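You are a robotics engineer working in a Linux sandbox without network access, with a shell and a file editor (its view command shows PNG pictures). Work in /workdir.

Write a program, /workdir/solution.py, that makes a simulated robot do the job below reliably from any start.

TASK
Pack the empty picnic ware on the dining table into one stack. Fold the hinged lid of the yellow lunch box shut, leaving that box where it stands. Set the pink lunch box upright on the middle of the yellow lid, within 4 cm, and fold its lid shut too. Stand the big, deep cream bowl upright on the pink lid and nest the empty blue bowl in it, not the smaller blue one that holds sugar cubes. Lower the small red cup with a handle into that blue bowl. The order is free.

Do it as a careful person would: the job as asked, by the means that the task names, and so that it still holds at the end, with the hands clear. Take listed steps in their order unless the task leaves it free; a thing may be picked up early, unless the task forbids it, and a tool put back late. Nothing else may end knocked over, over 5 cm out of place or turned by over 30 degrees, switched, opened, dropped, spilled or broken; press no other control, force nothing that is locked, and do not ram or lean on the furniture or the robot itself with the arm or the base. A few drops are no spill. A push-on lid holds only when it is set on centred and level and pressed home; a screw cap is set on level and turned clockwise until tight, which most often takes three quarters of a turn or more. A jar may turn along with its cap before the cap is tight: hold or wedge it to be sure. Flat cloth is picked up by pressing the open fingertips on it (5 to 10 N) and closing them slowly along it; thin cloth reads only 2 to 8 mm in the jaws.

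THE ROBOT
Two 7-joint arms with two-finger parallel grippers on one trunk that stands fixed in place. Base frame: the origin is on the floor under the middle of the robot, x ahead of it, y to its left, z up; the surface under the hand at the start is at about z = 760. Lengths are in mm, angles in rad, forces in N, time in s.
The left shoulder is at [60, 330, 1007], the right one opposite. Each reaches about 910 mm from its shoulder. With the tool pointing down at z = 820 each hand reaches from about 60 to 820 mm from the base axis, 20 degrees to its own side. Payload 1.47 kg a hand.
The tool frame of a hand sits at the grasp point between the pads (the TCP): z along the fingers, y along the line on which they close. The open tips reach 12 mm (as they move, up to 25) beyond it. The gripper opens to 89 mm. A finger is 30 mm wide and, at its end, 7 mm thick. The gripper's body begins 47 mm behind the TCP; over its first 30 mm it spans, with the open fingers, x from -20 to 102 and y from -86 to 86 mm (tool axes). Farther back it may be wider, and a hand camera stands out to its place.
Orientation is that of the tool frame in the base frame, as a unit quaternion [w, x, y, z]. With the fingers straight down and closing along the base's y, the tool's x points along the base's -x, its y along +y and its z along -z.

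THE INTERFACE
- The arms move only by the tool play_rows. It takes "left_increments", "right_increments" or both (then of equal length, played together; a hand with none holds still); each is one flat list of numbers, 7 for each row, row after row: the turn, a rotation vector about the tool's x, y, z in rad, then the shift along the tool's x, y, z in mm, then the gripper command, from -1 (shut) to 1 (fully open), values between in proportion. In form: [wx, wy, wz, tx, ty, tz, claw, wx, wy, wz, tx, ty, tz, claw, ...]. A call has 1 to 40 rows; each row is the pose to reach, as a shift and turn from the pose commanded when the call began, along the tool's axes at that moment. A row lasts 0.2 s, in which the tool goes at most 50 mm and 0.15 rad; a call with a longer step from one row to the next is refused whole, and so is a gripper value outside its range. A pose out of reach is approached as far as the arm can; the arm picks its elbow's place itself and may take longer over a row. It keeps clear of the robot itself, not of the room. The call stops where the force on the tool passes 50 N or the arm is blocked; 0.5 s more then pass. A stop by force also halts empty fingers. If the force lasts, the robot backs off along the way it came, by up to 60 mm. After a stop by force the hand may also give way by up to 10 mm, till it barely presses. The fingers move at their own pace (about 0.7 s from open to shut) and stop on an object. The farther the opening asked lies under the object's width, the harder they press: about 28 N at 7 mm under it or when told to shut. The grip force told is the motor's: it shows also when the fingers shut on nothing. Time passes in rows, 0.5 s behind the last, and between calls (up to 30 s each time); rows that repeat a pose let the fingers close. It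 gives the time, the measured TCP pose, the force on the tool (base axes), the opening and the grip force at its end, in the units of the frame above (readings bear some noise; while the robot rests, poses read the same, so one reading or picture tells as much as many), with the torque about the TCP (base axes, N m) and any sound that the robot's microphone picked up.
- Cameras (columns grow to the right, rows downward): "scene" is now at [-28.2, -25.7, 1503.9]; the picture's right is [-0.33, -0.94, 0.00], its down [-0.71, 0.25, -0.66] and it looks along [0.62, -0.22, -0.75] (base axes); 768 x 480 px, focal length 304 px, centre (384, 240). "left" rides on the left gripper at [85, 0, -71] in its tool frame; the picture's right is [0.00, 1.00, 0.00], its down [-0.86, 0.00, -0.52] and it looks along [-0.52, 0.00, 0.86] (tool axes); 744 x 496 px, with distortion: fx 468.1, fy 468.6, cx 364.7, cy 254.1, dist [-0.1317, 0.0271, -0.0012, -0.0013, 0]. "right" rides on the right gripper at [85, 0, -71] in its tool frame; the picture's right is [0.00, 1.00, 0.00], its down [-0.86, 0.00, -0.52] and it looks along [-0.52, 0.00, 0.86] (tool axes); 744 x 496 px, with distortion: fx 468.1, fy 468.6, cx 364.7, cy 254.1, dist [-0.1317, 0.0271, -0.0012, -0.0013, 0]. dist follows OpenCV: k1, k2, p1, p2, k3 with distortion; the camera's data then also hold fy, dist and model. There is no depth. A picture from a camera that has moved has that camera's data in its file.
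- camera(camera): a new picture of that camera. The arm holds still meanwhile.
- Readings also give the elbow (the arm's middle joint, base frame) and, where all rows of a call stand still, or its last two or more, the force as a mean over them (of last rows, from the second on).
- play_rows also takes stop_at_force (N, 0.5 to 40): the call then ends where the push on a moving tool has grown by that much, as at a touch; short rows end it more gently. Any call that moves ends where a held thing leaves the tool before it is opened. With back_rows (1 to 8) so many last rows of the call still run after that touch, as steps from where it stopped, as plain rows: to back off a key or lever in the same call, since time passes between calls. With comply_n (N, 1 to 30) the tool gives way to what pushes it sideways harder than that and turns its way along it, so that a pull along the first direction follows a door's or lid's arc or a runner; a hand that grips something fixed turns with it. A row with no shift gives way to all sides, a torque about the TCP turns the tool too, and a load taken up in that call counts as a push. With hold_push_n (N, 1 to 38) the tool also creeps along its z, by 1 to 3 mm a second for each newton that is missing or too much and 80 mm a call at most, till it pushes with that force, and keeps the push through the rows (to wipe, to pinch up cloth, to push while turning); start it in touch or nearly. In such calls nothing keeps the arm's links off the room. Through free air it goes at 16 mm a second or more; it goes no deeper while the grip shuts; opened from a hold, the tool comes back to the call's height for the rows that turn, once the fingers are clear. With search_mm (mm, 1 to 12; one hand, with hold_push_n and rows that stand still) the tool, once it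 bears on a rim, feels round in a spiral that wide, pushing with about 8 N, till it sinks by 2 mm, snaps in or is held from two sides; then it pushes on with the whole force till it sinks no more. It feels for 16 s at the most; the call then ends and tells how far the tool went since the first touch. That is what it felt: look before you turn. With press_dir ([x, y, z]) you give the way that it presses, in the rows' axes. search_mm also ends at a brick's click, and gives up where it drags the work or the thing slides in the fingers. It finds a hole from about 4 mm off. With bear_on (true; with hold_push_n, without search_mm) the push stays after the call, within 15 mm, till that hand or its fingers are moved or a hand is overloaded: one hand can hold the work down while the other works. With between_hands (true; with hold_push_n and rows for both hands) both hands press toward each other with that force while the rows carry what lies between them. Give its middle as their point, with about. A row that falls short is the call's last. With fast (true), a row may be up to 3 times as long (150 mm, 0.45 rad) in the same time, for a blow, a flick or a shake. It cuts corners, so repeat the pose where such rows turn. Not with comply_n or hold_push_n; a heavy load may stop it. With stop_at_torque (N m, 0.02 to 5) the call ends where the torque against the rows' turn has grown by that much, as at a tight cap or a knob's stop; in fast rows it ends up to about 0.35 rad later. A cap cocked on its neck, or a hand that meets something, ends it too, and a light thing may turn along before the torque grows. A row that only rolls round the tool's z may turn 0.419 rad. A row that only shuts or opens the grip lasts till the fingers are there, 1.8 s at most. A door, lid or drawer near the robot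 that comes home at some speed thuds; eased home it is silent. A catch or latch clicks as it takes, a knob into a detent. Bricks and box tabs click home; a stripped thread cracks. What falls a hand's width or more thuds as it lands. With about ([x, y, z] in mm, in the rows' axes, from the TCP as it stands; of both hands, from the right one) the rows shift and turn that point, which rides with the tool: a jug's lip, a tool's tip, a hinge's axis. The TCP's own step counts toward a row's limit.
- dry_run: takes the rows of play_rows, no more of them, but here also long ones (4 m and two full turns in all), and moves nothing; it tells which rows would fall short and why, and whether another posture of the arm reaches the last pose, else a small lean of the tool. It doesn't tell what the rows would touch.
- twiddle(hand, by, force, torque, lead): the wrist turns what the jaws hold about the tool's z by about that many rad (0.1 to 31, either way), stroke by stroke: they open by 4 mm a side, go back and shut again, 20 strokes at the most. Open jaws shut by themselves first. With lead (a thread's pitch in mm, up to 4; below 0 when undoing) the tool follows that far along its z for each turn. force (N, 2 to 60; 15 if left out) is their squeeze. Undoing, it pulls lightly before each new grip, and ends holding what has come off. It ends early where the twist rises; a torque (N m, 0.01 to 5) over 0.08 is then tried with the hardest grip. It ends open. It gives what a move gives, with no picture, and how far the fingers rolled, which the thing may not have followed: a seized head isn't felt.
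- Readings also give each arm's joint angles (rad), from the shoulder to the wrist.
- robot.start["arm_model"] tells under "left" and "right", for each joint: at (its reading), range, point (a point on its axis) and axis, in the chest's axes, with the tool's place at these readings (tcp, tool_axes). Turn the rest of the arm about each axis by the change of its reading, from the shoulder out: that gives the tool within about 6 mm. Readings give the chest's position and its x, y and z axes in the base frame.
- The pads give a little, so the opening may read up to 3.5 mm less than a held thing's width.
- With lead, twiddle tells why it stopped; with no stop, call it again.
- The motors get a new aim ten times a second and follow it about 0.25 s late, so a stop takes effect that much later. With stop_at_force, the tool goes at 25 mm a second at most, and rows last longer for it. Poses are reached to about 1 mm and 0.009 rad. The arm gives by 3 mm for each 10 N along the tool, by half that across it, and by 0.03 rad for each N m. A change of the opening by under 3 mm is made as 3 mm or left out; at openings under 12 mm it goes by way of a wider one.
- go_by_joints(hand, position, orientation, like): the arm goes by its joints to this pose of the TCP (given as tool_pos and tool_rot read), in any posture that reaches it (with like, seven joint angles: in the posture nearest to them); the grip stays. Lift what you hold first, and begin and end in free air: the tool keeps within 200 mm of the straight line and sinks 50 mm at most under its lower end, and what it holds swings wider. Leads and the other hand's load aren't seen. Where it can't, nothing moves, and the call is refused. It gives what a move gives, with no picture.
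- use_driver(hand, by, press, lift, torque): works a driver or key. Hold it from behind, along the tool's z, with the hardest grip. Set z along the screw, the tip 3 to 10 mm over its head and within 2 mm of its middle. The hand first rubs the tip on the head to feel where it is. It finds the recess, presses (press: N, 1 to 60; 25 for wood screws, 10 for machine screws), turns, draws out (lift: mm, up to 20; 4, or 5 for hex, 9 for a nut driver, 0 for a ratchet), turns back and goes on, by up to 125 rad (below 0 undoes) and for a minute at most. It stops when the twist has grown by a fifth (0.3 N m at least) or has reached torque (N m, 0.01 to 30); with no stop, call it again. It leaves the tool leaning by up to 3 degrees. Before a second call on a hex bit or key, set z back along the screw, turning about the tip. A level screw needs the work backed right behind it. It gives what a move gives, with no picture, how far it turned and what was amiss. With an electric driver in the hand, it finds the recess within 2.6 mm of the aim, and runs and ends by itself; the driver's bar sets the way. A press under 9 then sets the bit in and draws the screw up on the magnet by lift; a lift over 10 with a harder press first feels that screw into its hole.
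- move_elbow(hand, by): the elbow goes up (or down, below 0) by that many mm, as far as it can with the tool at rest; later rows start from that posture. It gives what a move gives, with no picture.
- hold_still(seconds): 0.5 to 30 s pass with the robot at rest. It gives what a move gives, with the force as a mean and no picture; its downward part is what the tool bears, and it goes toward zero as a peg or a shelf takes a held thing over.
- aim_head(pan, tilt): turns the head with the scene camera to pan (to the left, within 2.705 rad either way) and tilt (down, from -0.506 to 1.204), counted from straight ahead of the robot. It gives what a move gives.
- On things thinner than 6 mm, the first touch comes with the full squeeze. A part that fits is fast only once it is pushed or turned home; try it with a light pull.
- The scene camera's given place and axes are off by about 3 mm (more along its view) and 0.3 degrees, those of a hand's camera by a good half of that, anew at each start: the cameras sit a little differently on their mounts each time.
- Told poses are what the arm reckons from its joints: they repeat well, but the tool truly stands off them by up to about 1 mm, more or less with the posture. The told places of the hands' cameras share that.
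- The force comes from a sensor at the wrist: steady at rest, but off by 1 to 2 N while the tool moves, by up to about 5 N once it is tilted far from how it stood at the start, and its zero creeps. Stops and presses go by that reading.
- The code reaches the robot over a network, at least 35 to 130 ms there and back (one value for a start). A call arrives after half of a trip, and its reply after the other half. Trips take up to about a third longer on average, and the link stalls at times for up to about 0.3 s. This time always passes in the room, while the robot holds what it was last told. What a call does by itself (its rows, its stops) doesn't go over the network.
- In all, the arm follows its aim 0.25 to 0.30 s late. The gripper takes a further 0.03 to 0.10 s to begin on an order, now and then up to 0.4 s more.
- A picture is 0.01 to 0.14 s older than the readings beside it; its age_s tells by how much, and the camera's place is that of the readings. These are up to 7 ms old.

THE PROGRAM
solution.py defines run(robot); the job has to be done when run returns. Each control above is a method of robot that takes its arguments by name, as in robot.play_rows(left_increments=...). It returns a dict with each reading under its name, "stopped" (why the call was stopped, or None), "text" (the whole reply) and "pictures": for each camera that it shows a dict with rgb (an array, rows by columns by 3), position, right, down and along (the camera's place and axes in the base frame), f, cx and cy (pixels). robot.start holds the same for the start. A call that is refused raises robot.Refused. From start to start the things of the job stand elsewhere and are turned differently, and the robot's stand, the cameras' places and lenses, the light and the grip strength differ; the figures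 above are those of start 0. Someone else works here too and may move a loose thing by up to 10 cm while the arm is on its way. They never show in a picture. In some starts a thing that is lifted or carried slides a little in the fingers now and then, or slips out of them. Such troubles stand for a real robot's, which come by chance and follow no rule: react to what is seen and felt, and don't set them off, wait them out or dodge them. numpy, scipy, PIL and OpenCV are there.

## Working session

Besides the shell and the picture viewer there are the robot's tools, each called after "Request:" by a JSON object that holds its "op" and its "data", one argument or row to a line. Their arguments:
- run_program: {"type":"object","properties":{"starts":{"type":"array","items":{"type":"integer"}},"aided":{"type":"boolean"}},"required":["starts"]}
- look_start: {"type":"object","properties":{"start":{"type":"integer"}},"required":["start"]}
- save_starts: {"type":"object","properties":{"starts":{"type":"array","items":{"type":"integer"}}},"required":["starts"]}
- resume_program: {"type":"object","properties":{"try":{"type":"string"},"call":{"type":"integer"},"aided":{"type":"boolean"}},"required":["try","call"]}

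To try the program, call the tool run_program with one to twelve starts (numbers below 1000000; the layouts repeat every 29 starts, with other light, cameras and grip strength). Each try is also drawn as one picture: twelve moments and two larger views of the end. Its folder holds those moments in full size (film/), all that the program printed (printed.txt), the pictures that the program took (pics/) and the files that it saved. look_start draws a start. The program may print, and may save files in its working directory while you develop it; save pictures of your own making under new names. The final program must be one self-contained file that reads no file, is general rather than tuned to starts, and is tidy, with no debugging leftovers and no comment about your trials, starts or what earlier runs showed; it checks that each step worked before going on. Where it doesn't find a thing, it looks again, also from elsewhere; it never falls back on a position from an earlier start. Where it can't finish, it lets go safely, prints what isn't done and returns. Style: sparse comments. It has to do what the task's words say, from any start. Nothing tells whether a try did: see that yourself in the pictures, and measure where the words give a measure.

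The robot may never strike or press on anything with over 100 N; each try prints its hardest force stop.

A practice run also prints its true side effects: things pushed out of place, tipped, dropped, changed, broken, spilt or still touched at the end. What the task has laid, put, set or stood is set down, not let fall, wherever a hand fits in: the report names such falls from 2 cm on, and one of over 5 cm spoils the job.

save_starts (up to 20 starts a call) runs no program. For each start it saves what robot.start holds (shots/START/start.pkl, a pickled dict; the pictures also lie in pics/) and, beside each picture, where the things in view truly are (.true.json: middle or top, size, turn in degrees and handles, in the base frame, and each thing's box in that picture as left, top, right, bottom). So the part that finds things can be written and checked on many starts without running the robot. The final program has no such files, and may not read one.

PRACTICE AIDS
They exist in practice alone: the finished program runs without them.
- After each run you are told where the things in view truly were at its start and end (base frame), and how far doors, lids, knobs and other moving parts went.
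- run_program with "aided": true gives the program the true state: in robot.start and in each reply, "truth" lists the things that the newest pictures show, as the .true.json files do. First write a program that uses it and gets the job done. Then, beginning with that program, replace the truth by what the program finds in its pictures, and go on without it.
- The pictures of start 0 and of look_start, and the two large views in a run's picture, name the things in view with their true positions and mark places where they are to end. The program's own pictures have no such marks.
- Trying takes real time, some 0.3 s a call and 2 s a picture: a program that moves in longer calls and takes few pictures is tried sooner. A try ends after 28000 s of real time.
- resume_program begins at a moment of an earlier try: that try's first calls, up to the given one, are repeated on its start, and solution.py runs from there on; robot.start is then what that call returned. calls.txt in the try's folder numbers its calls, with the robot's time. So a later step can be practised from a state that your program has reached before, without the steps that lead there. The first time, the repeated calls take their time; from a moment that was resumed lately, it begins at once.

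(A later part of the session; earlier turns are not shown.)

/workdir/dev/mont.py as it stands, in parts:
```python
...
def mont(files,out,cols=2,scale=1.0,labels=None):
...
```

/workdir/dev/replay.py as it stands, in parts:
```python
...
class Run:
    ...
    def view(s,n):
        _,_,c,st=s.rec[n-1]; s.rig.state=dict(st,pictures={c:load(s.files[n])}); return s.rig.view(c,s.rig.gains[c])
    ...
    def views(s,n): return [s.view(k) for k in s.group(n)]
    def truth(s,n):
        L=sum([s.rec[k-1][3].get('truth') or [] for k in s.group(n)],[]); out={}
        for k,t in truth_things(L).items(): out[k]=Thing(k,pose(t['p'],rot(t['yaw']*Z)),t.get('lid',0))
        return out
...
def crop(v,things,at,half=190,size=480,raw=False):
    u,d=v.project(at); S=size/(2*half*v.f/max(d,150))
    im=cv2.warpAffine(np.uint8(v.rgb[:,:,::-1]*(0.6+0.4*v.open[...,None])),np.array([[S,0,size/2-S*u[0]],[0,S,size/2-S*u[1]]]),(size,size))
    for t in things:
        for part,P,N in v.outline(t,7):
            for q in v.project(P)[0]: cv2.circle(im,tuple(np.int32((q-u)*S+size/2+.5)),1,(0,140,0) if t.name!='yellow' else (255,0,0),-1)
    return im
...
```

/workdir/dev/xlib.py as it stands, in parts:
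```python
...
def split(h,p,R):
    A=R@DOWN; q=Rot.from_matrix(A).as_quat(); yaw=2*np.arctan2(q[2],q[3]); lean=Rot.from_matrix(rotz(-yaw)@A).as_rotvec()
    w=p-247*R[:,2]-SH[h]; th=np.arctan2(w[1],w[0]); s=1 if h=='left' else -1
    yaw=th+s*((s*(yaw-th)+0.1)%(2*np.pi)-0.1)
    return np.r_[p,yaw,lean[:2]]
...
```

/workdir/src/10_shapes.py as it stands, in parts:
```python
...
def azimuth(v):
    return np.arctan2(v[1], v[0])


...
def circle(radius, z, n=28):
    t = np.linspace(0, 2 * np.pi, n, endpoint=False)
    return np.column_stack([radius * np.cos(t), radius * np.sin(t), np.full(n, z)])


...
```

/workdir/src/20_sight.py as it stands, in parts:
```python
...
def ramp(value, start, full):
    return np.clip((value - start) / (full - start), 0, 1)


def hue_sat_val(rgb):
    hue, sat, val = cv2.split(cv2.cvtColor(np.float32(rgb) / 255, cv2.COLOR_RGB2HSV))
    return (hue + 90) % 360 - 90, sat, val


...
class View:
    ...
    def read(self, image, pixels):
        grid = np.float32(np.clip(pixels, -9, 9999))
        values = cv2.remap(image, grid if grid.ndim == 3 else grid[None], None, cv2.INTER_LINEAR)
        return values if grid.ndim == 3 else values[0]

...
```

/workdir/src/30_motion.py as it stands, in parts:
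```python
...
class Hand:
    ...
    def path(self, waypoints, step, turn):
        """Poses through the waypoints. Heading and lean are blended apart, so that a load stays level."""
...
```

```bash
cd /workdir && cat src/50_job.py dev/trace.py dev/replay.py dev/mk.sh
```

```text
# ---------------------------------------------------------------- the job

SURE = {"yellow": 0.72, "pink": 0.72, "cream": 0.72, "blue": 0.75, "cup": 0.62}
LIKELY = {"yellow": 0.45, "pink": 0.45, "cream": 0.45, "blue": 0.62, "cup": 0.42}
TRIES = 7


def shift_between(a, b):
    """How far any point of a thing lies from where it was."""
    if a.name in BOWLS:
        return np.linalg.norm(a.at - b.at) + 80 * np.linalg.norm(a.T[:3, 2] - b.T[:3, 2])
    return np.linalg.norm(a.points() - b.points(), axis=1).max()


class Job:
    def __init__(self, robot):
        self.rig = Rig(robot)
        self.hands = self.rig.hands
        self.things = {}
        self.latched = set()
        self.overview = []

    def others(self, name):
        return [thing for thing in self.things.values() if thing.name != name]

    def below(self, name):
        return STACK[STACK.index(name) - 1]

    # Looking

    def recognise(self, name, views):
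        known = self.things.get(name)
        on_top = [thing for thing in self.others(name) if known and STACK.index(thing.name) > STACK.index(name)
                  and apart(thing.at, known.at) < 60 and thing.at[2] > known.at[2]]
        views = [view.past(on_top) for view in views]
        found = [fit(known, views)] if known else []
        if not found or found[0].match < SURE[name]:
            tops = [seat(name, thing)[2] for thing in self.others(name) if STACK.index(thing.name) < STACK.index(name)]
            found = ranked(found + search(name, views, {TABLE, *(round(top) for top in tops if top > TABLE + 30)}))
        if found and not on_top:
            askew = fit(found[0], views, LOOSE, 14)
            found = ranked([found[0], replace(askew, match=askew.match - 0.1)])
        return found[0] if found and found[0].match > LIKELY[name] else None

    def survey(self):
        """Looks at all things from the top down. What still bears its load is where it was."""
        self.park()
        self.overview = [self.rig.look(camera) for camera in ("scene", "left", "right")]
        for name, above in reversed(list(zip(STACK, STACK[1:] + (None,)))):
            if not (above and self.is_stacked(above)):
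                self.note(name, self.recognise(name, self.overview))

    def note(self, name, thing):
        self.things.pop(name, None)
        if thing:
            self.things[name] = thing
            if thing.lid > rad(15):
                self.latched.discard(name)

    def need(self, *names):
        """Looks from other places for things that the survey didn't show."""
        for name in names:
            for hand, y, turn in ((0, 260, -60), (1, -260, 60), (0, 60, -100), (1, -60, 100), (0, 420, -150), (1, -420, 150)):
                if name in self.things:
                    break
                hand = self.hands[hand]
                self.park(but=hand)
                self.travel(hand, pose([470, y, 1170], rot(rad(turn) * Z) @ DOWN))
                self.note(name, self.recognise(name, [self.rig.look(hand.name), self.rig.look("scene")]))
            if name not in self.things:
                raise Trouble(f"{name} is not to be seen")

    def unmoved(self, name, hand):
        """Looks again from close by."""
        before = self.things[name]
        views = [self.rig.look(hand.name)]
        now = fit(before, views)
        if now.match < SURE[name]:
            now = self.recognise(name, views + [self.rig.look("scene")])
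        if not now:
            raise Trouble(f"lost sight of {name}")
        self.note(name, now)
        return shift_between(before, now) < 14

    # Moving about

    def travel(self, hand, target, load=None):
        things = self.others(load.name if load else None)
        step, turn = (22, 0.09) if load else (34, 0.13)
        stop = hand.move(*best_route(hand, target, things, load), step=step, turn=turn)
        if stop or np.linalg.norm(hand.T[:3, 3] - target[:3, 3]) > 8:
            raise Trouble(f"the {hand.name} hand didn't get through: {stop or 'out of reach'}")

    def park(self, but=None):
        for hand in self.hands:
            if hand is not but and np.abs(hand.T - hand.rest).max() > 5:
                self.travel(hand, hand.rest)

    def feel(self, hand, target, force=4.0, step=5):
        """Goes toward the target till something is touched. Gives the distance that is left."""
        stop = hand.move(target, step=step, stop_at_force=force)
        if stop and "left the tool" in stop:
            raise Trouble("the thing slipped out")
        return np.linalg.norm(hand.T[:3, 3] - target[:3, 3])

    # Lids

    def shut(self, name):
        self.need(name)
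        for _ in range(4):
            hand, aside, facing = best_sweep(self.hands, self.things[name], self.others(name))
            self.park(but=hand)
            hand.opening = 0
            self.travel(hand, backed(lid_sweep(self.things[name], aside, facing)[0], 70))
            if self.unmoved(name, hand):
                break
        else:
            raise Trouble(f"{name} doesn't keep its place")
        clicks = self.rig.clicks
        *sweep, over_catch = lid_sweep(self.things[name], aside, facing)
        if sweep and (self.feel(hand, sweep[0], step=8) > 5 or hand.move(*sweep[1:], step=15)):
            hand.move(backed(hand.T, 70))
            raise Trouble(f"something is in the way of the {name} lid")
        self.feel(hand, over_catch, 6)
        self.feel(hand, backed(over_catch, -28), 3, 3)
        for force in (10, 17, 24, 31, 38):
            if self.rig.clicks == clicks:
                self.rig.call("play_rows", **hand.rows([hand.T] * 8), hold_push_n=force)
        self.things[name] = replace(self.things[name], lid=0.0)
        hand.move(backed(over_catch, 30), step=15)
        if self.rig.clicks > clicks:
            self.latched.add(name)

    # Carrying

    def reach_for(self, name, places):
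        for _ in range(5):
            plan = best_transfer(self.hands, self.things[name], places, self.others(name), self.overview)
            if not plan:
                raise Trouble(f"no hand can take {name}")
            hand, grasp, place = plan
            self.park(but=hand)
            hand.opening = grasp.opening
            self.travel(hand, backed(self.things[name].T @ grasp.T, HOVER))
            if self.unmoved(name, hand):
                hand.move(backed(self.things[name].T @ grasp.T, 45), step=15)
                if self.unmoved(name, hand):
                    return plan
                hand.move(backed(hand.T, HOVER - 45), step=20)
        raise Trouble(f"{name} doesn't keep its place")

    def take(self, name, hand, grasp):
        """Gives the thing in the tool's frame."""
        thing = self.things[name]
        hand.move(backed(thing.T @ grasp.T, 42), step=8)
        if self.feel(hand, thing.T @ grasp.T) > 5:
            hand.move(backed(hand.T, 60), step=15)
            raise Trouble(f"the fingers met something beside {name}")
        hand.grip(0)
        if not grasp.widths[0] < hand.gap < grasp.widths[1]:
            self.let_go(hand, grasp.opening)
            raise Trouble(f"the fingers missed {name}")
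        if hand.move(shifted(hand.T, 25 * Z), step=8) or hand.gap < grasp.widths[0]:
            raise Trouble(f"{name} didn't come up")
        return replace(thing, T=np.linalg.inv(grasp.T))

    def let_go(self, hand, opening):
        hand.grip(opening)
        hand.move(backed(hand.T, 45), step=6)
        hand.move(backed(hand.T, 40), step=20)

    def inspect(self, hand, load, support):
        """Looks how the load sits in the fingers and where its support is."""
        if hand.gap < 0.8:
            raise Trouble(f"{load.name} slipped out")
        views = [self.rig.look(hand.name), self.rig.look("scene")]
        guess = replace(load, T=hand.T @ load.T)
        held = fit(guess, views, IN_HAND, 12)
        if held.match < SURE[load.name]:
            held = ranked([held, fit(guess, views, LOOSE, 30)])[0]
        under = fit(self.things[support], [view.past([held]) for view in views], reach=12)
        if under.match > 0.5 and support in BOWLS:
            self.things[support] = under
        return replace(held, T=np.linalg.inv(hand.T) @ held.T) if held.match > 0.3 else load

    def stack(self, name):
        support = self.below(name)
        self.need(support, name)
        hand, grasp, place = self.reach_for(name, goals(name, self.things[support]))
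        load = self.take(name, hand, grasp)
        on_support = place[:3, 3] - self.things[support].at
        tops = [thing.points()[:, 2].max() for thing in self.others(name) if apart(thing.at, place[:3, 3]) < 60]
        height = max(tops) + 28 - place[2, 3]
        self.travel(hand, shifted(place, height * Z) @ grasp.T, load)
        for last in (False, False, True):
            load = self.inspect(hand, load, support)
            place = pose(self.things[support].at + on_support, place[:3, :3])
            target = self.seated(hand, load, place)
            hand.move(shifted(target, height * Z), step=8, turn=0.05)
            left = self.feel(hand, shifted(target, -12 * Z), 3.5, 4) - 12
            if left < (12 if name == "blue" else 6) or last:
                break
            hand.move(shifted(target, height * Z), step=10)
        self.things[name] = replace(load, T=place)
        self.let_go(hand, grasp.release)

    def seated(self, hand, load, place):
        """The tool's pose at which the load stands in its place."""
        if load.name in BOWLS:
            now = hand.T @ load.T
            place = pose(place[:3, 3], axes_from(Z, now[:3, 1]))
        T = place @ np.linalg.inv(load.T)
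        if load.name == "blue":
            outward = unit((T[:3, 3] - place[:3, 3]) * FLAT)
            T = turn_about(place[:3, 3], rad(3) * np.cross(outward, Z)) @ shifted(T, -1 * outward)
        return T

    # The whole

    def is_shut(self, name):
        return name in self.latched and name in self.things

    def is_stacked(self, name):
        thing, support = self.things.get(name), self.things.get(self.below(name))
        if not thing or not support:
            return False
        off, high, tilt = {"pink": (22, 10, 6), "cream": (25, 10, 8), "blue": (22, 16, 15), "cup": (35, 18, 30)}[name]
        place = seat(name, support)
        return apart(thing.at, place) < off and abs(thing.at[2] - place[2]) < high and thing.tilt < rad(tilt)

    def steps(self):
        return [("shut the yellow lid", self.is_shut, self.shut, "yellow"),
                ("set the pink box on the yellow one", self.is_stacked, self.stack, "pink"),
                ("shut the pink lid", self.is_shut, self.shut, "pink"),
                ("stand the cream bowl on the pink lid", self.is_stacked, self.stack, "cream"),
                ("nest the blue bowl in the cream one", self.is_stacked, self.stack, "blue"),
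                ("lower the cup into the blue bowl", self.is_stacked, self.stack, "cup")]

    def undone(self):
        return [(words, action, name) for words, done, action, name in self.steps() if not done(name)]

    def work(self):
        self.rig.call("aim_head", pan=0.05, tilt=0.95)
        tried = []
        while True:
            self.survey()
            if not self.undone():
                return
            words, action, name = self.undone()[0]
            if tried.count(words) >= TRIES:
                return
            tried.append(words)
            try:
                action(name)
            except Trouble as trouble:
                print(f"{words}: {trouble}")


def run(robot):
    job = Job(robot)
    job.work()
    left = [words for words, _, _ in job.undone()]
    print("Not done: " + "; ".join(left) if left else "Done.")


# ================= development trace
import sys,pickle,traceback,time
_LOG=None; _REC=[]; _TR={}
def _r(v): return '['+' '.join('%.0f'%x for x in v)+']'
def _log(*a): print(*a,file=_LOG)
def _true(name):
    L=_TR.get('now') or []
    for t in L:
        n=t['name']
        if name in BOXES and n==('lunch box lid' if name=='yellow' else 'second lunch box lid'):
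            ax=np.array(t['axis']); f=unit(np.cross(Z,ax)); B=[b for b in L if b['name']=='lunch box' and np.linalg.norm(np.array(b['centre'])-t['pivot'])<80]
            return 'T%s y%.0f lid%.0f'%(_r(np.array(t['pivot'])+71*f-22.5*Z if not B else B[0]['centre']),np.degrees(azimuth(f)),t['now'])+(' t%d'%B[0]['tilt'] if B else '')
        if n=={'cream':'mixing bowl','blue':'soup bowl','cup':'coffee cup'}.get(name):
            return 'T%s t%d'%(_r(t['centre']),t['tilt'])+(' y%.0f'%np.degrees(azimuth(np.array(t['handles'][0])-t['centre'])) if name=='cup' and 'handles' in t else '')
    return ''
def _d(t):
    if not t: return 'None'
    c=apply(t.T,np.array({'cup':[19,0,27.5],'cream':[0,0,35.5],'blue':[0,0,30.5]}.get(t.name,[0,0,21.5])))
    return '%s%s t%.0f'%(t.name,_r(c),np.degrees(t.tilt))+('' if t.name in BOWLS else ' y%.0f'%np.degrees(azimuth(t.T[:3,0])))+(' lid%.0f'%np.degrees(t.lid) if t.name in BOXES else '')+' m%.0f'%(t.match*100)
_call=Rig.call
def _c(self,control,**a):
    rep=_call(self,control,**a); self.n=getattr(self,'n',0)+1
    if rep.get('truth') is not None and control=='camera':
        if _TR.get('n')!=self.n-1: _TR['now']=[]
        _TR['now']=rep['truth']+_TR['now']; _TR['n']=self.n
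    _REC.append((self.n,control,a.get('camera'),{k:v for k,v in self.state.items() if k not in('pictures','arm_model')}))
    if control=='play_rows':
        h='left' if 'left_increments' in a else 'right'; s=self.state
        ex=[l for l in rep['text'].split('\n') if not l.startswith(('left_','right_','t:','chest','head','left joints allow','right joints allow','truth'))]
        ex=' | '.join(ex).replace('the force on the tool changed by as much as was asked','TOUCH').replace("; the commanded pose now lies on the row's line, as far along as the tool got",'')[:160]
        _log('   #%d t%.0f %s n%d %s F%s g%.1f %s %s'%(self.n,s['t'],h[0],len(a[h+'_increments'])//7,_r(s[h+'_tool_pos']),np.round(s[h+'_ft_force'],1).tolist(),s[h+'_finger_gap'],' '.join('%s=%s'%(k[:4],v) for k,v in a.items() if 'incr' not in k),ex))
    return rep
Rig.call=_c
def _wrap(cls,name,fmt):
    f=getattr(cls,name)
    def g(self,*a,**k):
        r=f(self,*a,**k); _log(fmt(self,a,r)); return r
    setattr(cls,name,g)
_wrap(Job,'recognise',lambda s,a,r:' see #%d %s %s'%(s.rig.n,_d(r) if r else a[0]+' None',_true(a[0])))
_wrap(Job,'unmoved',lambda s,a,r:' near #%d %s %s %s'%(s.rig.n,_d(s.things[a[0]]),_true(a[0]),'' if r else 'MOVED'))
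_wrap(Job,'inspect',lambda s,a,r:' held #%d %s %s | %s %s'%(s.rig.n,_d(replace(r,T=a[0].T@r.T)),_true(r.name),_d(s.things[a[2]]),_true(a[2])))
_bt=best_transfer
def best_transfer(hands,thing,places,others,views):
    t0=time.time(); r=_bt(hands,thing,places,others,views)
    if r:
        h,g,p=r; T=thing.T@g.T; G=p@g.T
        _log('PLAN',thing.name,h.name,'at',_r(T[:3,3]),'z',np.round(T[:3,2],2),'x',np.round(T[:3,0],2),'cost %.1f'%pick_cost(h,thing,g,others,views),'to',_r(G[:3,3]),'z',np.round(G[:3,2],2),'cost %.1f'%put_cost(h,thing.name,g,p,others),'%.1fs'%(time.time()-t0))
    return r
_run=run
def run(robot):
    global _LOG
    _LOG=open('log.txt','w',buffering=1); out=sys.stdout
    class Tee:
        def write(s,x): out.write(x); _LOG.write(x if x=='\n' else '>>> '+x)
        def flush(s): pass
    sys.stdout=Tee()
    try: _run(robot)
    except Exception: _log(traceback.format_exc()); out.write('CRASH '+traceback.format_exc()[-300:])
    finally: sys.stdout=out; pickle.dump(_REC,open('rec.pkl','wb'))
import sys,os; sys.path.insert(0,'dev')
from t1 import *
for f in sorted(glob.glob('src/[45]0_*.py')): exec(open(f).read())
class Run:
    def __init__(s,d):
        s.d=d=glob.glob(f'runs/{d}*')[0] if not os.path.isdir(d) else d
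        s.rec=pickle.load(open(d+'/rec.pkl','rb')); s.cams=[r for r in s.rec if r[1]=='camera']
        s.files=dict(zip([r[0] for r in s.cams],sorted(f for f in glob.glob(d+'/pics/*.png') if '/000_' not in f)))
        st=dict(s.rec[0][3]); st['pictures']={c:load(f'{d}/pics/000_{c}.png') for c in('scene','left','right')}
        s.rig=Rig(Fake(st))
    def view(s,n):
        _,_,c,st=s.rec[n-1]; s.rig.state=dict(st,pictures={c:load(s.files[n])}); return s.rig.view(c,s.rig.gains[c])
    def group(s,n):
        ns=[n]
        while s.rec[ns[0]-2][1]=='camera' and s.rec[ns[0]-2][2] not in [s.rec[k-1][2] for k in ns]: ns.insert(0,ns[0]-1)
        return ns
    def views(s,n): return [s.view(k) for k in s.group(n)]
    def truth(s,n):
        L=sum([s.rec[k-1][3].get('truth') or [] for k in s.group(n)],[]); out={}
        for k,t in truth_things(L).items(): out[k]=Thing(k,pose(t['p'],rot(t['yaw']*Z)),t.get('lid',0))
        return out
def desc(t): return 'None' if not t else '%s [%.0f %.0f %.0f] t%.0f y%.0f lid%.0f m%.0f'%(t.name,*t.at,np.degrees(t.tilt),np.degrees(azimuth(t.T[:3,0])),np.degrees(t.lid),t.match*100)
def crop(v,things,at,half=190,size=480,raw=False):
    u,d=v.project(at); S=size/(2*half*v.f/max(d,150))
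    im=cv2.warpAffine(np.uint8(v.rgb[:,:,::-1]*(0.6+0.4*v.open[...,None])),np.array([[S,0,size/2-S*u[0]],[0,S,size/2-S*u[1]]]),(size,size))
    for t in things:
        for part,P,N in v.outline(t,7):
            for q in v.project(P)[0]: cv2.circle(im,tuple(np.int32((q-u)*S+size/2+.5)),1,(0,140,0) if t.name!='yellow' else (255,0,0),-1)
    return im
if __name__=='__main__':
    R=Run(sys.argv[1]); ims=[]
    for n in map(int,sys.argv[3:]):
        V=R.views(n); T=R.truth(n); names=sys.argv[2].split(',')
        for k in names: print(n,desc(T[k]),'|',desc(fit(T[k],V)),'|',desc(fit(T[k],V,reach=8)))
        ims+=[crop(v,[T[k] for k in names],T[names[0]].middle+30*Z) for v in V]
    mont(ims,'view/a.png',3 if len(ims)%3==0 else 4,1)
#!/bin/sh
cd /workdir; cat "$@" > solution.py; python3 -m py_compile solution.py && wc -l solution.py
```

```bash
cd /workdir && head -70 runs/009_start3/log.txt | cut -c1-210; cat dev/t1.py; ls runs/009_start3
```

```text
   #2 t10 l n40 [314 487 1189] F[0.5, 0.0, 0.0] g88.8  
   #3 t11 l n3 [311 500 1190] F[0.5, 0.1, -0.1] g88.8  
   #4 t20 r n40 [313 -482 1190] F[0.3, -0.1, -0.2] g88.8  
   #5 t21 r n3 [310 -499 1190] F[-0.1, -0.2, -0.1] g88.8  
 see #8 cup[615 201 786] t0 y145 m74 T[617 201 788] t0 y146
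 see #8 blue[673 44 790] t0 m86 T[675 43 791] t0
 see #8 cream[599 -180 795] t0 m92 T[600 -180 795] t0
 see #8 pink[391 267 780] t0 y71 lid105 m93 T[391 267 781] y71 lid105 t0
 see #8 yellow[389 -149 780] t0 y0 lid105 m90 T[390 -150 782] y0 lid105
   #9 t31 l n24 [226 -149 986] F[0.1, 0.2, -0.1] g0.0  
 near #10 yellow[390 -149 780] t0 y0 lid105 m98 T[390 -150 781] y0 lid105 t0 
   #11 t35 l n9 [224 -150 916] F[0.1, 0.0, 0.3] g0.0 stop=4.0 
   #12 t38 l n16 [395 -148 904] F[0.2, 0.2, 0.2] g0.0  
   #13 t41 l n10 [437 -149 880] F[0.1, 0.1, 0.0] g0.0 stop=6 
   #14 t43 l n10 [438 -149 864] F[0.3, -0.2, 1.2] g0.0 stop=3 stopped in row 8 (left hand): TOUCH
   #15 t45 l n8 [438 -149 862] F[-1.8, 2.4, 9.8] g0.0 hold=10 
   #16 t48 l n8 [439 -149 858] F[-1.7, 4.8, 16.4] g0.0 hold=17 heard: click
   #17 t49 l n4 [436 -147 898] F[0.2, 0.2, -0.1] g0.0  
   #18 t55 l n26 [311 499 1193] F[0.7, -0.1, -0.1] g0.0  
 see #21 cup[615 201 786] t0 y145 m74 T[617 201 788] t0 y146
 see #21 blue[674 43 790] t0 m84 T[675 43 791] t0
 see #21 cream[599 -181 795] t0 m92 T[600 -180 795] t0
 see #21 pink[391 267 780] t0 y71 lid105 m93 T[391 267 781] y71 lid105 t0
 see #21 yellow[390 -149 780] t0 y-0 lid0 m90 T[390 -150 782] y0 lid-0
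PLAN pink right at [285 278 797] z [ 0.12 -0.04 -0.99] x [0.32 0.95 0.  ] cost 18.2 to [366 -46 871] z [-0.   -0.12 -0.99] cost 1.3 0.1s
   #22 t64 r n33 [273 282 906] F[0.0, 0.0, -0.1] g35.6  
 near #23 pink[389 267 780] t0 y71 lid107 m87 T[391 267 781] y71 lid105 t0 
   #24 t66 r n5 [278 278 841] F[0.1, 0.1, -0.1] g35.6  
 near #25 pink[389 266 780] t0 y72 lid101 m95 T[391 267 781] y71 lid105 t0 MOVED
   #26 t67 r n4 [270 280 906] F[0.0, -0.3, -0.3] g35.6  
PLAN pink right at [283 276 797] z [ 0.12 -0.04 -0.99] x [0.31 0.95 0.  ] cost 17.7 to [366 -46 871] z [-0.   -0.12 -0.99] cost 1.3 0.1s
   #27 t70 r n11 [271 281 907] F[0.0, 0.3, 0.0] g35.6  
 near #28 pink[389 267 780] t0 y72 lid107 m85 T[391 267 781] y71 lid105 t0 MOVED
PLAN pink right at [283 277 797] z [ 0.12 -0.04 -0.99] x [0.32 0.95 0.  ] cost 17.9 to [366 -46 871] z [-0.   -0.12 -0.99] cost 1.3 0.0s
   #29 t73 r n11 [271 281 906] F[0.4, -0.2, -0.1] g35.6  
 near #30 pink[389 267 780] t0 y71 lid107 m85 T[391 267 781] y71 lid105 t0 
   #31 t75 r n5 [278 279 842] F[0.2, 0.2, -0.5] g35.6  
 near #32 pink[389 267 780] t0 y72 lid102 m93 T[391 267 781] y71 lid105 t0 
   #33 t76 r n1 [279 278 839] F[0.2, 0.0, -0.3] g35.6  
   #34 t78 r n9 [284 277 797] F[0.1, 0.3, -0.2] g35.6 stop=4.0 
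   #35 t80 r n1 [284 277 797] F[0.7, 0.0, -0.1] g2.9  
   #36 t81 r n4 [284 276 824] F[0.3, -0.3, 1.5] g2.9  
   #37 t86 r n21 [366 -46 895] F[-0.1, 0.1, -1.5] g3.2  
 held #39 pink[390 -149 879] t0 y0 lid102 m93 T[388 -137 816] y1 lid105 t21 | yellow[390 -149 780] t0 y-0 lid0 m90 T[380 -355 781] y31 lid-0 t0
   #40 t87 r n1 [366 -46 899] F[0.4, 0.3, -1.6] g3.2  
   #41 t89 r n10 [366 -46 859] F[0.0, 0.7, -0.8] g3.2 stop=3.5 
   #42 t91 r n1 [366 -46 859] F[0.2, 0.1, -0.2] g22.0  
   #43 t93 r n8 [366 -40 904] F[0.2, 0.1, -0.4] g22.0  
   #44 t94 r n2 [366 -35 943] F[0.0, -0.2, -0.5] g22.0  
   #45 t99 r n22 [310 -500 1190] F[0.2, 0.2, -0.4] g22.0  
 see #48 cup[613 203 786] t0 y145 m70 T[617 201 788] t0 y146
 see #48 blue[673 44 790] t0 m83 T[675 43 791] t0
 see #48 cream[599 -181 795] t0 m89 T[600 -180 795] t0
 see #48 pink[380 -147 780] t0 y4 lid105 m92 T[380 -148 782] y5 lid105 t0
 see #48 yellow[380 -367 781] t0 y32 lid0 m92 T[380 -367 781] y32 lid-0 t0
PLAN pink right at [348 -46 797] z [ 0.01 -0.12 -0.99] x [1.   0.08 0.  ] cost 10.0 to [455 -442 871] z [-0.07  0.1  -0.99] cost 3.0 0.1s
   #49 t107 r n24 [344 -32 905] F[0.0, 0.0, 0.0] g36.0  
 near #50 pink[379 -147 780] t0 y4 lid107 m79 T[380 -148 782] y5 lid105 t0 
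   #51 t109 r n5 [347 -41 842] F[0.0, 0.1, -0.2] g36.0  
 near #52 pink[378 -147 780] t0 y5 lid105 m92 T[380 -148 782] y5 lid105 t0 
   #53 t110 r n1 [346 -41 839] F[0.2, 0.2, -0.1] g36.0  
   #54 t112 r n9 [346 -46 796] F[0.0, 0.2, -0.2] g36.0 stop=4.0 
   #55 t114 r n1 [346 -46 796] F[-0.1, 0.1, -0.2] g2.9  
   #56 t115 r n4 [346 -45 822] F[0.0, 0.4, -3.1] g2.9  
   #57 t123 r n35 [457 -442 898] F[0.2, 0.2, -2.9] g2.9  
 held #59 pink[378 -370 875] t1 y-147 lid106 m96 T[379 -370 875] y-147 lid105 t2 | yellow[380 -367 781] t0 y32 lid0 m92 T[380 -367 781] y32 lid-0 t0
   #60 t124 r n1 [457 -440 903] F[0.1, 0.1, -2.8] g2.9  
   #61 t126 r n10 [458 -440 877] F[0.3, -0.1, -1.7] g2.9 stop=3.5 stopped in row 9 (right hand): TOUCH
   #62 t127 r n1 [458 -440 877] F[0.3, -0.1, -0.3] g22.0  
   #63 t129 r n8 [460 -446 922] F[0.2, 0.1, -0.5] g22.0  
import sys,time,pickle,glob; sys.path.insert(0,'dev')
from lab import start_truth,load,truth_things; from mont import mont
exec(''.join(open(f).read() for f in sorted(glob.glob('src/[123]0_*.py'))))
def overlay(v,things,s=1):
    im=cv2.resize(np.uint8(v.rgb[:,:,::-1]*(0.5+0.5*v.open[...,None])),None,fx=s,fy=s)
    for t in things:
        for part,P,N in v.outline(t,4):
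            for u in v.project(P)[0]: cv2.circle(im,tuple(np.int32((u+.5)*s)),1,(0,255,0),-1)
    return im
class Fake:
    def __init__(s,d): s.start=d
    def camera(s,camera): return s.start
if __name__=='__main__':
  for s in map(int,sys.argv[1:]):
    th=start_truth(s); r=Rig(Fake(pickle.load(open(f'shots/{s}/start.pkl','rb')))); V=[r.look(c) for c in('scene','left','right')]
    t0=time.time(); out=[]; line=f'{s:2d}'
    for n in PARTS:
        F=search(n,V,[TABLE])
        if not F: line+=f' | {n} NONE'; continue
        b=F[0]; out.append(b); e=apart(b.at,th[n]['p']); dy=np.degrees((azimuth(b.T[:3,0])-th[n]['yaw']+np.pi)%(2*np.pi)-np.pi) if n not in BOWLS else 0
        oth=max([f.match for f in F if apart(f.at,b.at)>30 or abs(f.tilt-b.tilt)>.3 or abs(f.lid-b.lid)>.5]+[0])
        line+=f' | {n[:1]} {e:1.0f} {dy:1.0f} {b.match*100:.0f}/{oth*100:.0f}'+('!' if e>8 or abs(dy)>15 or b.tilt>.1 else '')
    print(line,f'{time.time()-t0:.1f}s',flush=True)
  mont([overlay(v,out) for v in V],'view/a.png',3,0.85)
calls.txt
film
film.png
log.txt
pics
printed.txt
rec.pkl
solution.py
```

```bash
cd /workdir && python3 - <<'E'
import sys; sys.path.insert(0,'dev')
from replay import *
R=Run('009_start3')
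ims=[cv2.resize(np.uint8(R.view(n).rgb[:,:,::-1]),(744,496)) for n in (38,39)]
cv2.imwrite('view/a.png',np.hstack(ims))
import json
print(json.dumps(R.rec[37][3]['truth'],indent=0)[:1500].replace('\n',' '))
E
```

```text
[ { "name": "lunch box lid", "centre": [ 382.0, -354.0, 827.0 ], "handles": [ [ 442.0, -318.0, 810.0 ] ], "moves": "turns", "axis": [ 0.51, -0.86, 0.0 ], "pivot": [ 319.0, -392.0, 804.0 ], "now": -0.0, "shut_open": [ 0.0, 105.0 ] }, { "name": "lunch box", "centre": [ 388.0, -137.0, 816.0 ], "size": [ 210.0, 138.0, 43.0 ], "yaw": 90.0, "tilt": 21, "foot_top_z": [ 757.0, 875.0 ] }, { "name": "second lunch box lid", "centre": [ 275.0, -170.0, 897.0 ], "handles": [ [ 273.0, -195.0, 964.0 ] ], "moves": "turns", "axis": [ 0.01, -0.93, -0.36 ], "pivot": [ 317.0, -146.0, 837.0 ], "now": 105.0, "shut_open": [ 0.0, 105.0 ] }, { "name": "mixing bowl", "centre": [ 600.0, -180.0, 795.0 ], "size": [ 170.0, 166.0, 71.0 ], "yaw": 90.0, "tilt": 0, "foot_top_z": [ 760.0, 831.0 ] }, { "name": "soup bowl", "centre": [ 675.0, 43.0, 791.0 ], "size": [ 150.0, 146.0, 61.0 ], "yaw": -104.0, "tilt": 0, "foot_top_z": [ 760.0, 821.0 ] }, { "name": "coffee cup", "centre": [ 617.0, 201.0, 788.0 ], "size": [ 95.0, 57.0, 55.0 ], "yaw": 145.0, "tilt": 0, "foot_top_z": [ 760.0, 815.0 ], "handles": [ [ 583.0, 224.0, 791.0 ] ] }, { "name": "lunch box", "centre": [ 380.0, -355.0, 781.0 ], "size": [ 210.0, 138.0, 43.0 ], "yaw": 121.0, "tilt": 0, "foot_top_z": [ 760.0, 803.0 ] }, { "name": "nutcracker lever", "centre": [ 580.0, 579.0, 939.0 ], "handles": [ [ 580.0, 535.0, 1002.0 ] ], "moves": "turns", "axis": [ 1.0, 0.0, 0.0 ], "pivot": [ 580.0, 664.0, 818.0 ], "now": 0.0, "shut_open": [ 0.0, 60.0 ] } ]
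```

View /workdir/view/a.png

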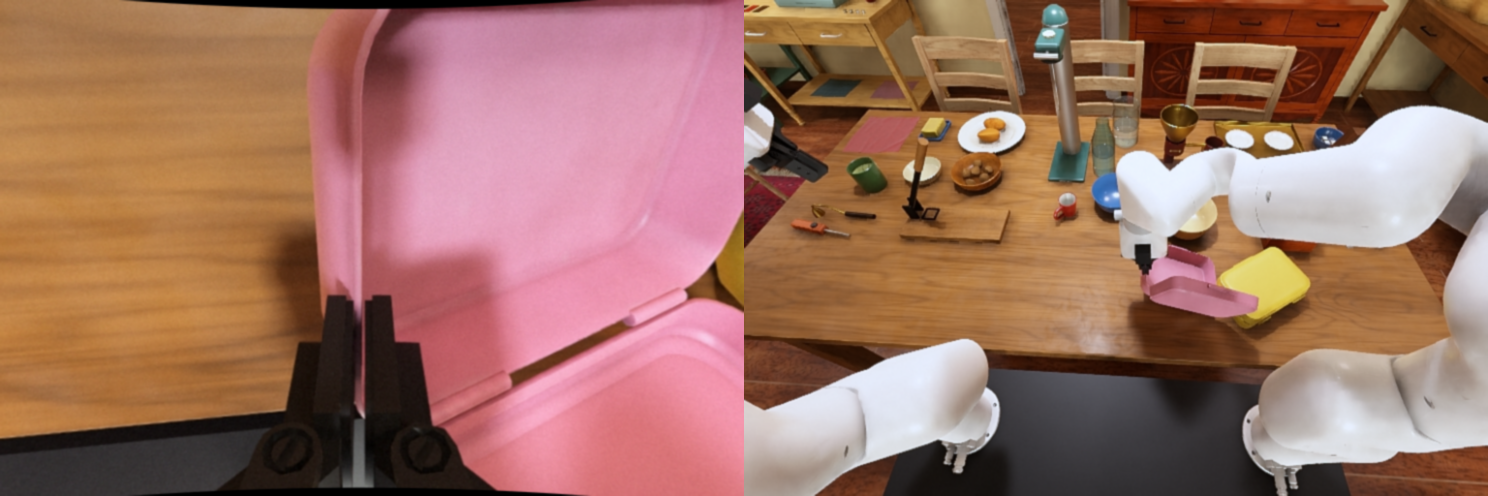

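```bash
cd /workdir && for s in 0 1 2; do grep -n "held.*cup\|see.*cup" runs/009_start$s/log.txt | tail -6 | cut -c1-160; echo; done
```

```text
154: see #155 cup[512 -132 860] t0 y160 m53 T[499 -199 947] t0 y-18
157: see #159 cup None T[499 -199 947] t0 y-18
160: see #162 cup[511 -132 860] t0 y159 m51 T[499 -199 947] t0 y-18
163: see #166 cup None T[499 -199 947] t0 y-18
166: see #169 cup[510 -133 860] t0 y165 m51 T[499 -199 947] t0 y-18
169: see #173 cup None T[499 -199 947] t0 y-18

143: see #145 cup[343 -141 860] t0 y-138 m49 T[382 -188 947] t0 y99
146: see #149 cup None T[382 -188 947] t0 y99
149: see #152 cup None T[382 -188 947] t0 y99
152: see #156 cup[385 -183 939] t0 y99 m61 T[382 -188 947] t0 y99
157: see #161 cup[801 -195 860] t180 y-169 m65 T[382 -188 947] t0 y99
162: see #166 cup None T[382 -188 947] t0 y99

159: see #158 cup[388 -44 860] t0 y-129 m50 T[432 -102 945] t17 y158
162: see #162 cup None T[432 -102 945] t17 y158
165: see #165 cup[388 -44 860] t0 y-127 m53 T[432 -102 945] t17 y158
168: see #169 cup None T[432 -102 945] t17 y158
171: see #172 cup[389 -45 860] t0 y-126 m52 T[432 -102 945] t17 y158
174: see #176 cup None T[432 -102 945] t17 y158
```

```bash
cd /workdir && python3 - <<'E'
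import sys; sys.path.insert(0,'dev')
from replay import *
ims=[]
for s in (0,1,2):
    R=Run(f'009_start{s}')
    L=open(R.d+'/log.txt').read().split('\n')
    k=[i for i,l in enumerate(L) if l.startswith(' held') and 'cup' in l.split('|')[0]][0]
    n=[int(l.split('#')[1].split()[0]) for l in L[k:] if l.startswith(' see')][0]
    nh=int(L[k].split('#')[1].split()[0])
    print(s,nh,n,L[k][:200])
    at=R.truth(n)['cup'].at
    ims+=[crop(v,[],at+30*Z,half=130,size=330) for v in R.views(nh)+R.views(n)]
mont(ims,'view/a.png',5,1)
E
```

```text
0 122 131  held #122 cup[500 -203 1034] t4 y-18 m81 T[499 -202 1032] t1 y-19 | blue[492 -198 943] t0 m93 T[490 -196 944] t0
1 105 114  held #105 cup[380 -176 1033] t3 y101 m34 T[380 -178 1032] t1 y100 | blue[385 -192 943] t0 m92 T[382 -189 944] t0
2 132 141  held #132 cup[418 -91 1038] t5 y161 m75 T[429 -98 1034] t18 y159 | blue[431 -95 943] t0 m91 T[430 -96 944] t0
```

View /workdir/view/a.png

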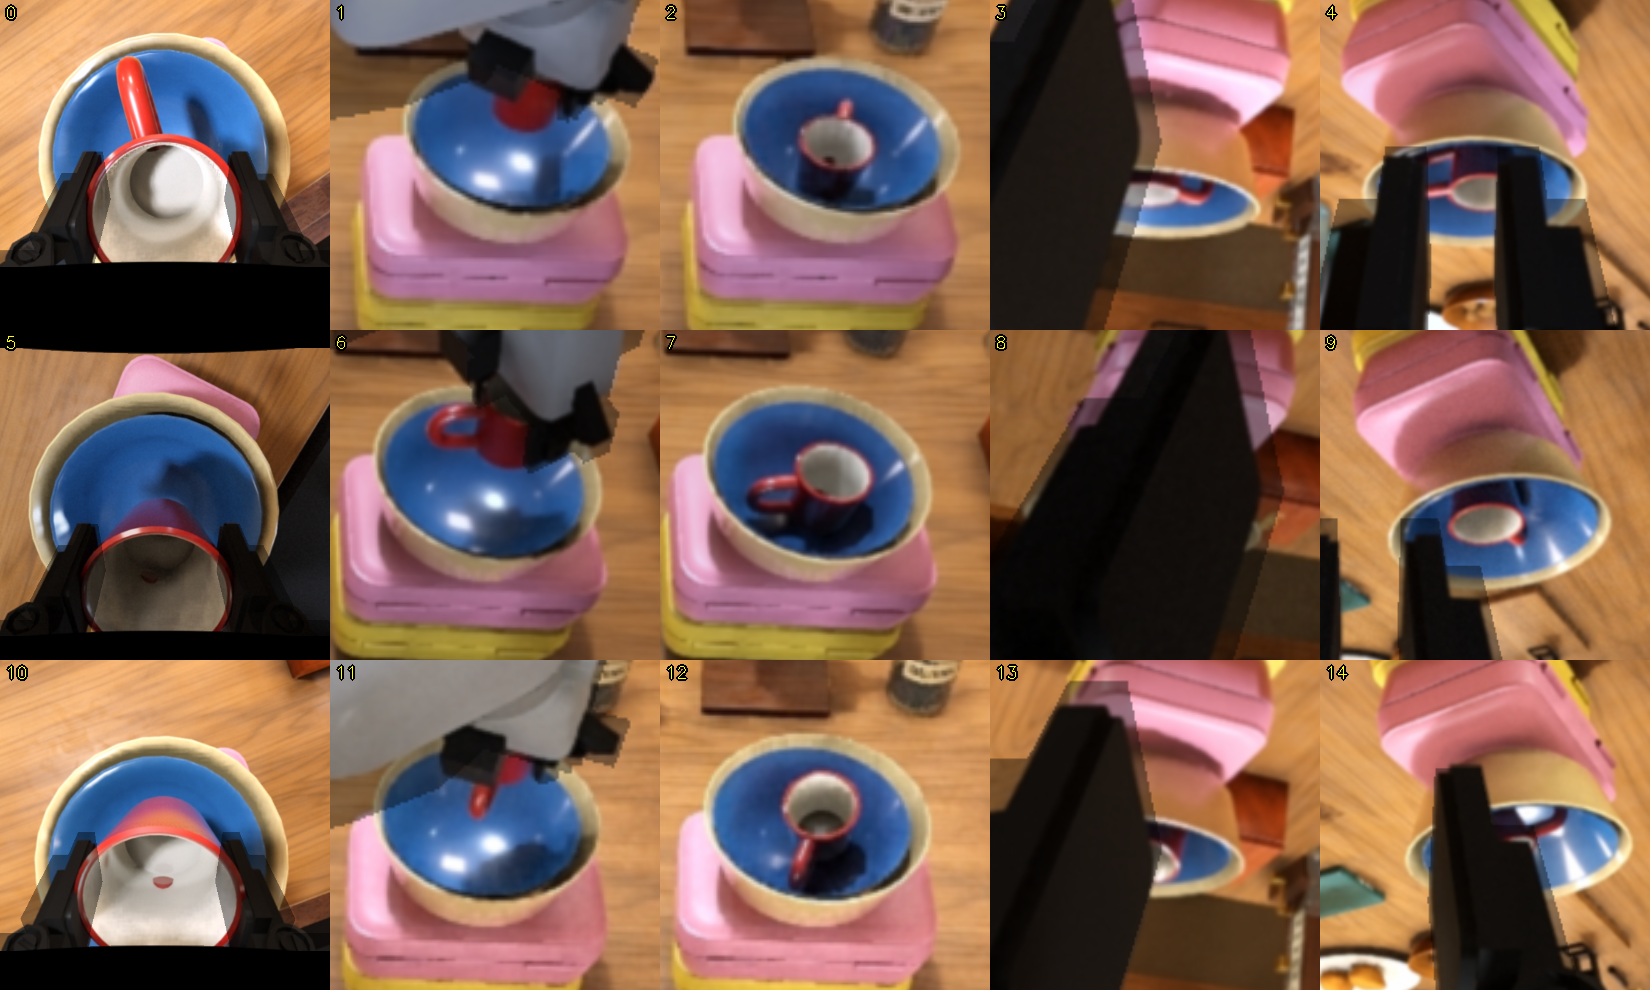

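```bash
cd /workdir && python3 - <<'E'
import sys; sys.path.insert(0,'dev')
from replay import *
ims=[]
for s,nh,n in ((0,122,131),(1,105,114),(2,132,141)):
    R=Run(f'009_start{s}')
    at=R.truth(n)['cup'].at
    for v in (R.views(nh)[0],R.views(n)[0]):
        hue,sat,val=hue_sat_val(v.rgb)
        rgb=v.rgb.copy()
        ims.append(crop(v,[],at+30*Z,half=110,size=260))
        purple=ramp(hue,250,262)+ramp(hue,-8,-14)
        purple=np.clip(purple,0,1)
        for m in (purple*ramp(sat,.4,.5)*ramp(val,.03,.06), purple*ramp(sat-0.5*val,.25,.35)*ramp(val,.03,.06)):
            v.rgb=np.dstack([v.paint['red'],m,v.paint['white']])*255
            ims.append(crop(v,[],at+30*Z,half=110,size=260))
        v.rgb=rgb
mont(ims,'view/a.png',6,1)
E
```

```text
(no output)
```

View /workdir/view/a.png

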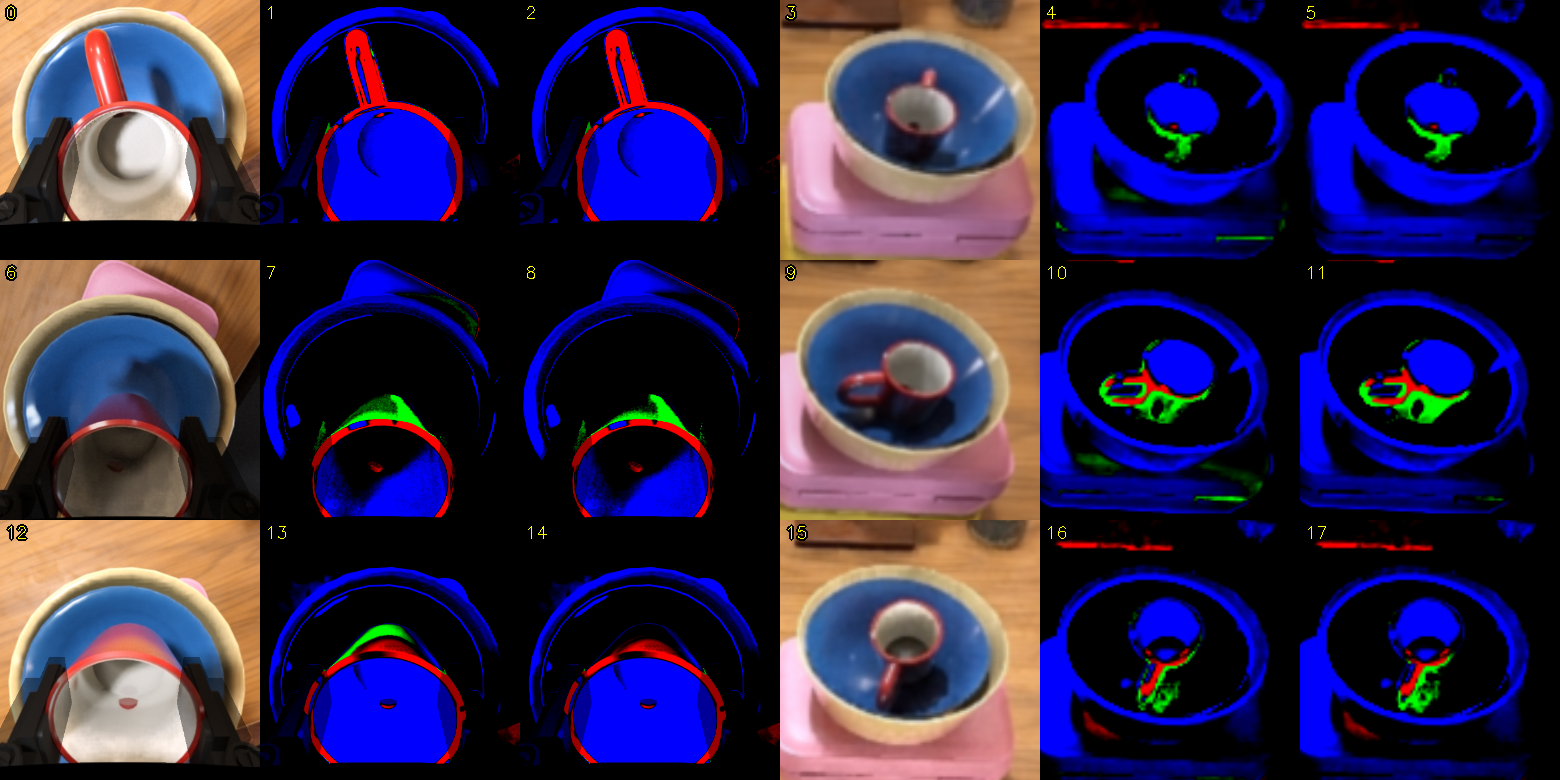

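```bash
cd /workdir && python3 - <<'E'
import sys; sys.path.insert(0,'dev')
from replay import *
R=Run('009_start3')
for n in (34,35,36,37,38):
    st=R.rec[n-1][3]
    print(n,st['t'],st['right_tool_pos'],st['right_ft_force'],st['right_ft_torque'],st['right_finger_gap'],st['right_finger_force'],[(t['centre'],t['tilt']) for t in st['truth'] if t['name']=='lunch box'])
for n in (55,56,57):
    st=R.rec[n-1][3]
    print(n,st['t'],st['right_tool_pos'],st['right_ft_force'],st['right_ft_torque'],st['right_finger_gap'],st['right_finger_force'],[(t['centre'],t['tilt']) for t in st['truth'] if t['name']=='lunch box'])
spine = np.array([[27, 0, 47], [48, 0, 46], [57, 0, 40], [58, 0, 28], [51, 0, 16], [23, 0, 13]])
bead = 4.3 * np.vstack([circle(1, 0, 16), [Z, -Z]])
P=np.vstack([circle(28.5,55,180),circle(27,46,180),circle(20,0,180)]+[s+bead for s in spine])
H=ConvexHull(P); com=np.array([13,0,28])
seen=[]
for eq,s in zip(H.equations,H.simplices):
    A=P[s]; q=com-(eq[:3]@com+eq[3])*eq[:3]
    w=np.linalg.lstsq(np.vstack([A.T,np.ones(3)]),np.r_[q,1],rcond=None)[0]
    if (w>-1e-6).all(): print(eq.round(3),np.degrees(np.arccos(-eq[2])).round(1),np.degrees(azimuth(eq)).round(1))
E
ls runs/006_start3 runs/006_start3/pics | tail -22; tail -5 runs/006_start3/printed.txt | cut -c1-400
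```

```text
34 78.2 [284.3, 276.7, 796.8] [0.1, 0.3, -0.2] [-0.05, -0.01, 0.0] 35.6 0.1 [([391.0, 267.0, 781.0], 0), ([390.0, -150.0, 782.0], 0)]
35 79.5 [283.7, 276.6, 797.0] [0.7, 0.0, -0.1] [-0.1, -0.06, 0.02] 2.9 25.6 [([389.0, 268.0, 782.0], 0), ([390.0, -150.0, 782.0], 0)]
36 80.9 [284.5, 276.4, 823.9] [0.3, -0.3, 1.5] [-0.08, 0.0, 0.06] 2.9 22.9 [([392.0, 263.0, 782.0], 0), ([390.0, -150.0, 782.0], 0)]
37 85.7 [366.4, -45.9, 895.2] [-0.1, 0.1, -1.5] [0.03, -0.01, -0.04] 3.2 25.2 [([388.0, -137.0, 816.0], 21), ([380.0, -355.0, 781.0], 0)]
38 85.7 [366.4, -45.9, 895.2] [-0.1, 0.1, -1.5] [0.03, -0.01, -0.04] 3.2 25.2 [([388.0, -137.0, 816.0], 21), ([380.0, -355.0, 781.0], 0)]
55 113.6 [345.7, -45.6, 796.3] [-0.1, 0.1, -0.2] [-0.22, -0.05, 0.01] 2.9 25.3 [([380.0, -146.0, 782.0], 0), ([380.0, -367.0, 781.0], 0)]
56 115.0 [345.7, -44.9, 822.0] [0.0, 0.4, -3.1] [0.18, 0.01, 0.0] 2.9 25.7 [([379.0, -145.0, 804.0], 2), ([380.0, -367.0, 781.0], 0)]
57 122.6 [456.8, -441.9, 898.3] [0.2, 0.2, -2.9] [-0.25, -0.11, 0.0] 2.9 25.4 [([379.0, -370.0, 875.0], 2), ([380.0, -367.0, 781.0], 0)]
[  0.341   0.927  -0.153 -19.765] 81.2 69.8
[  0.341  -0.927  -0.153 -19.765] 81.2 -69.8
[ 3.530e-01  6.000e-03 -9.360e-01 -7.062e+00] 20.7 1.0
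[  0.398   0.322  -0.859 -10.235] 30.8 39.0
[ 3.530e-01 -6.000e-03 -9.360e-01 -7.062e+00] 20.7 -1.0
[  0.398  -0.322  -0.859 -10.235] 30.8 -39.0
[-9.8800e-01 -1.7000e-02 -1.5300e-01 -1.9762e+01] 81.2 -179.0
[-9.8800e-01  1.7000e-02 -1.5300e-01 -1.9762e+01] 81.2 179.0
[  0.   0.   1. -55.] 180.0 0.0
[-0.  0. -1.  0.] 0.0 180.0
runs/006_start3:
calls.txt
film.png
log.txt
printed.txt
solution.pyls: cannot access 'runs/006_start3/pics': No such file or directory
```

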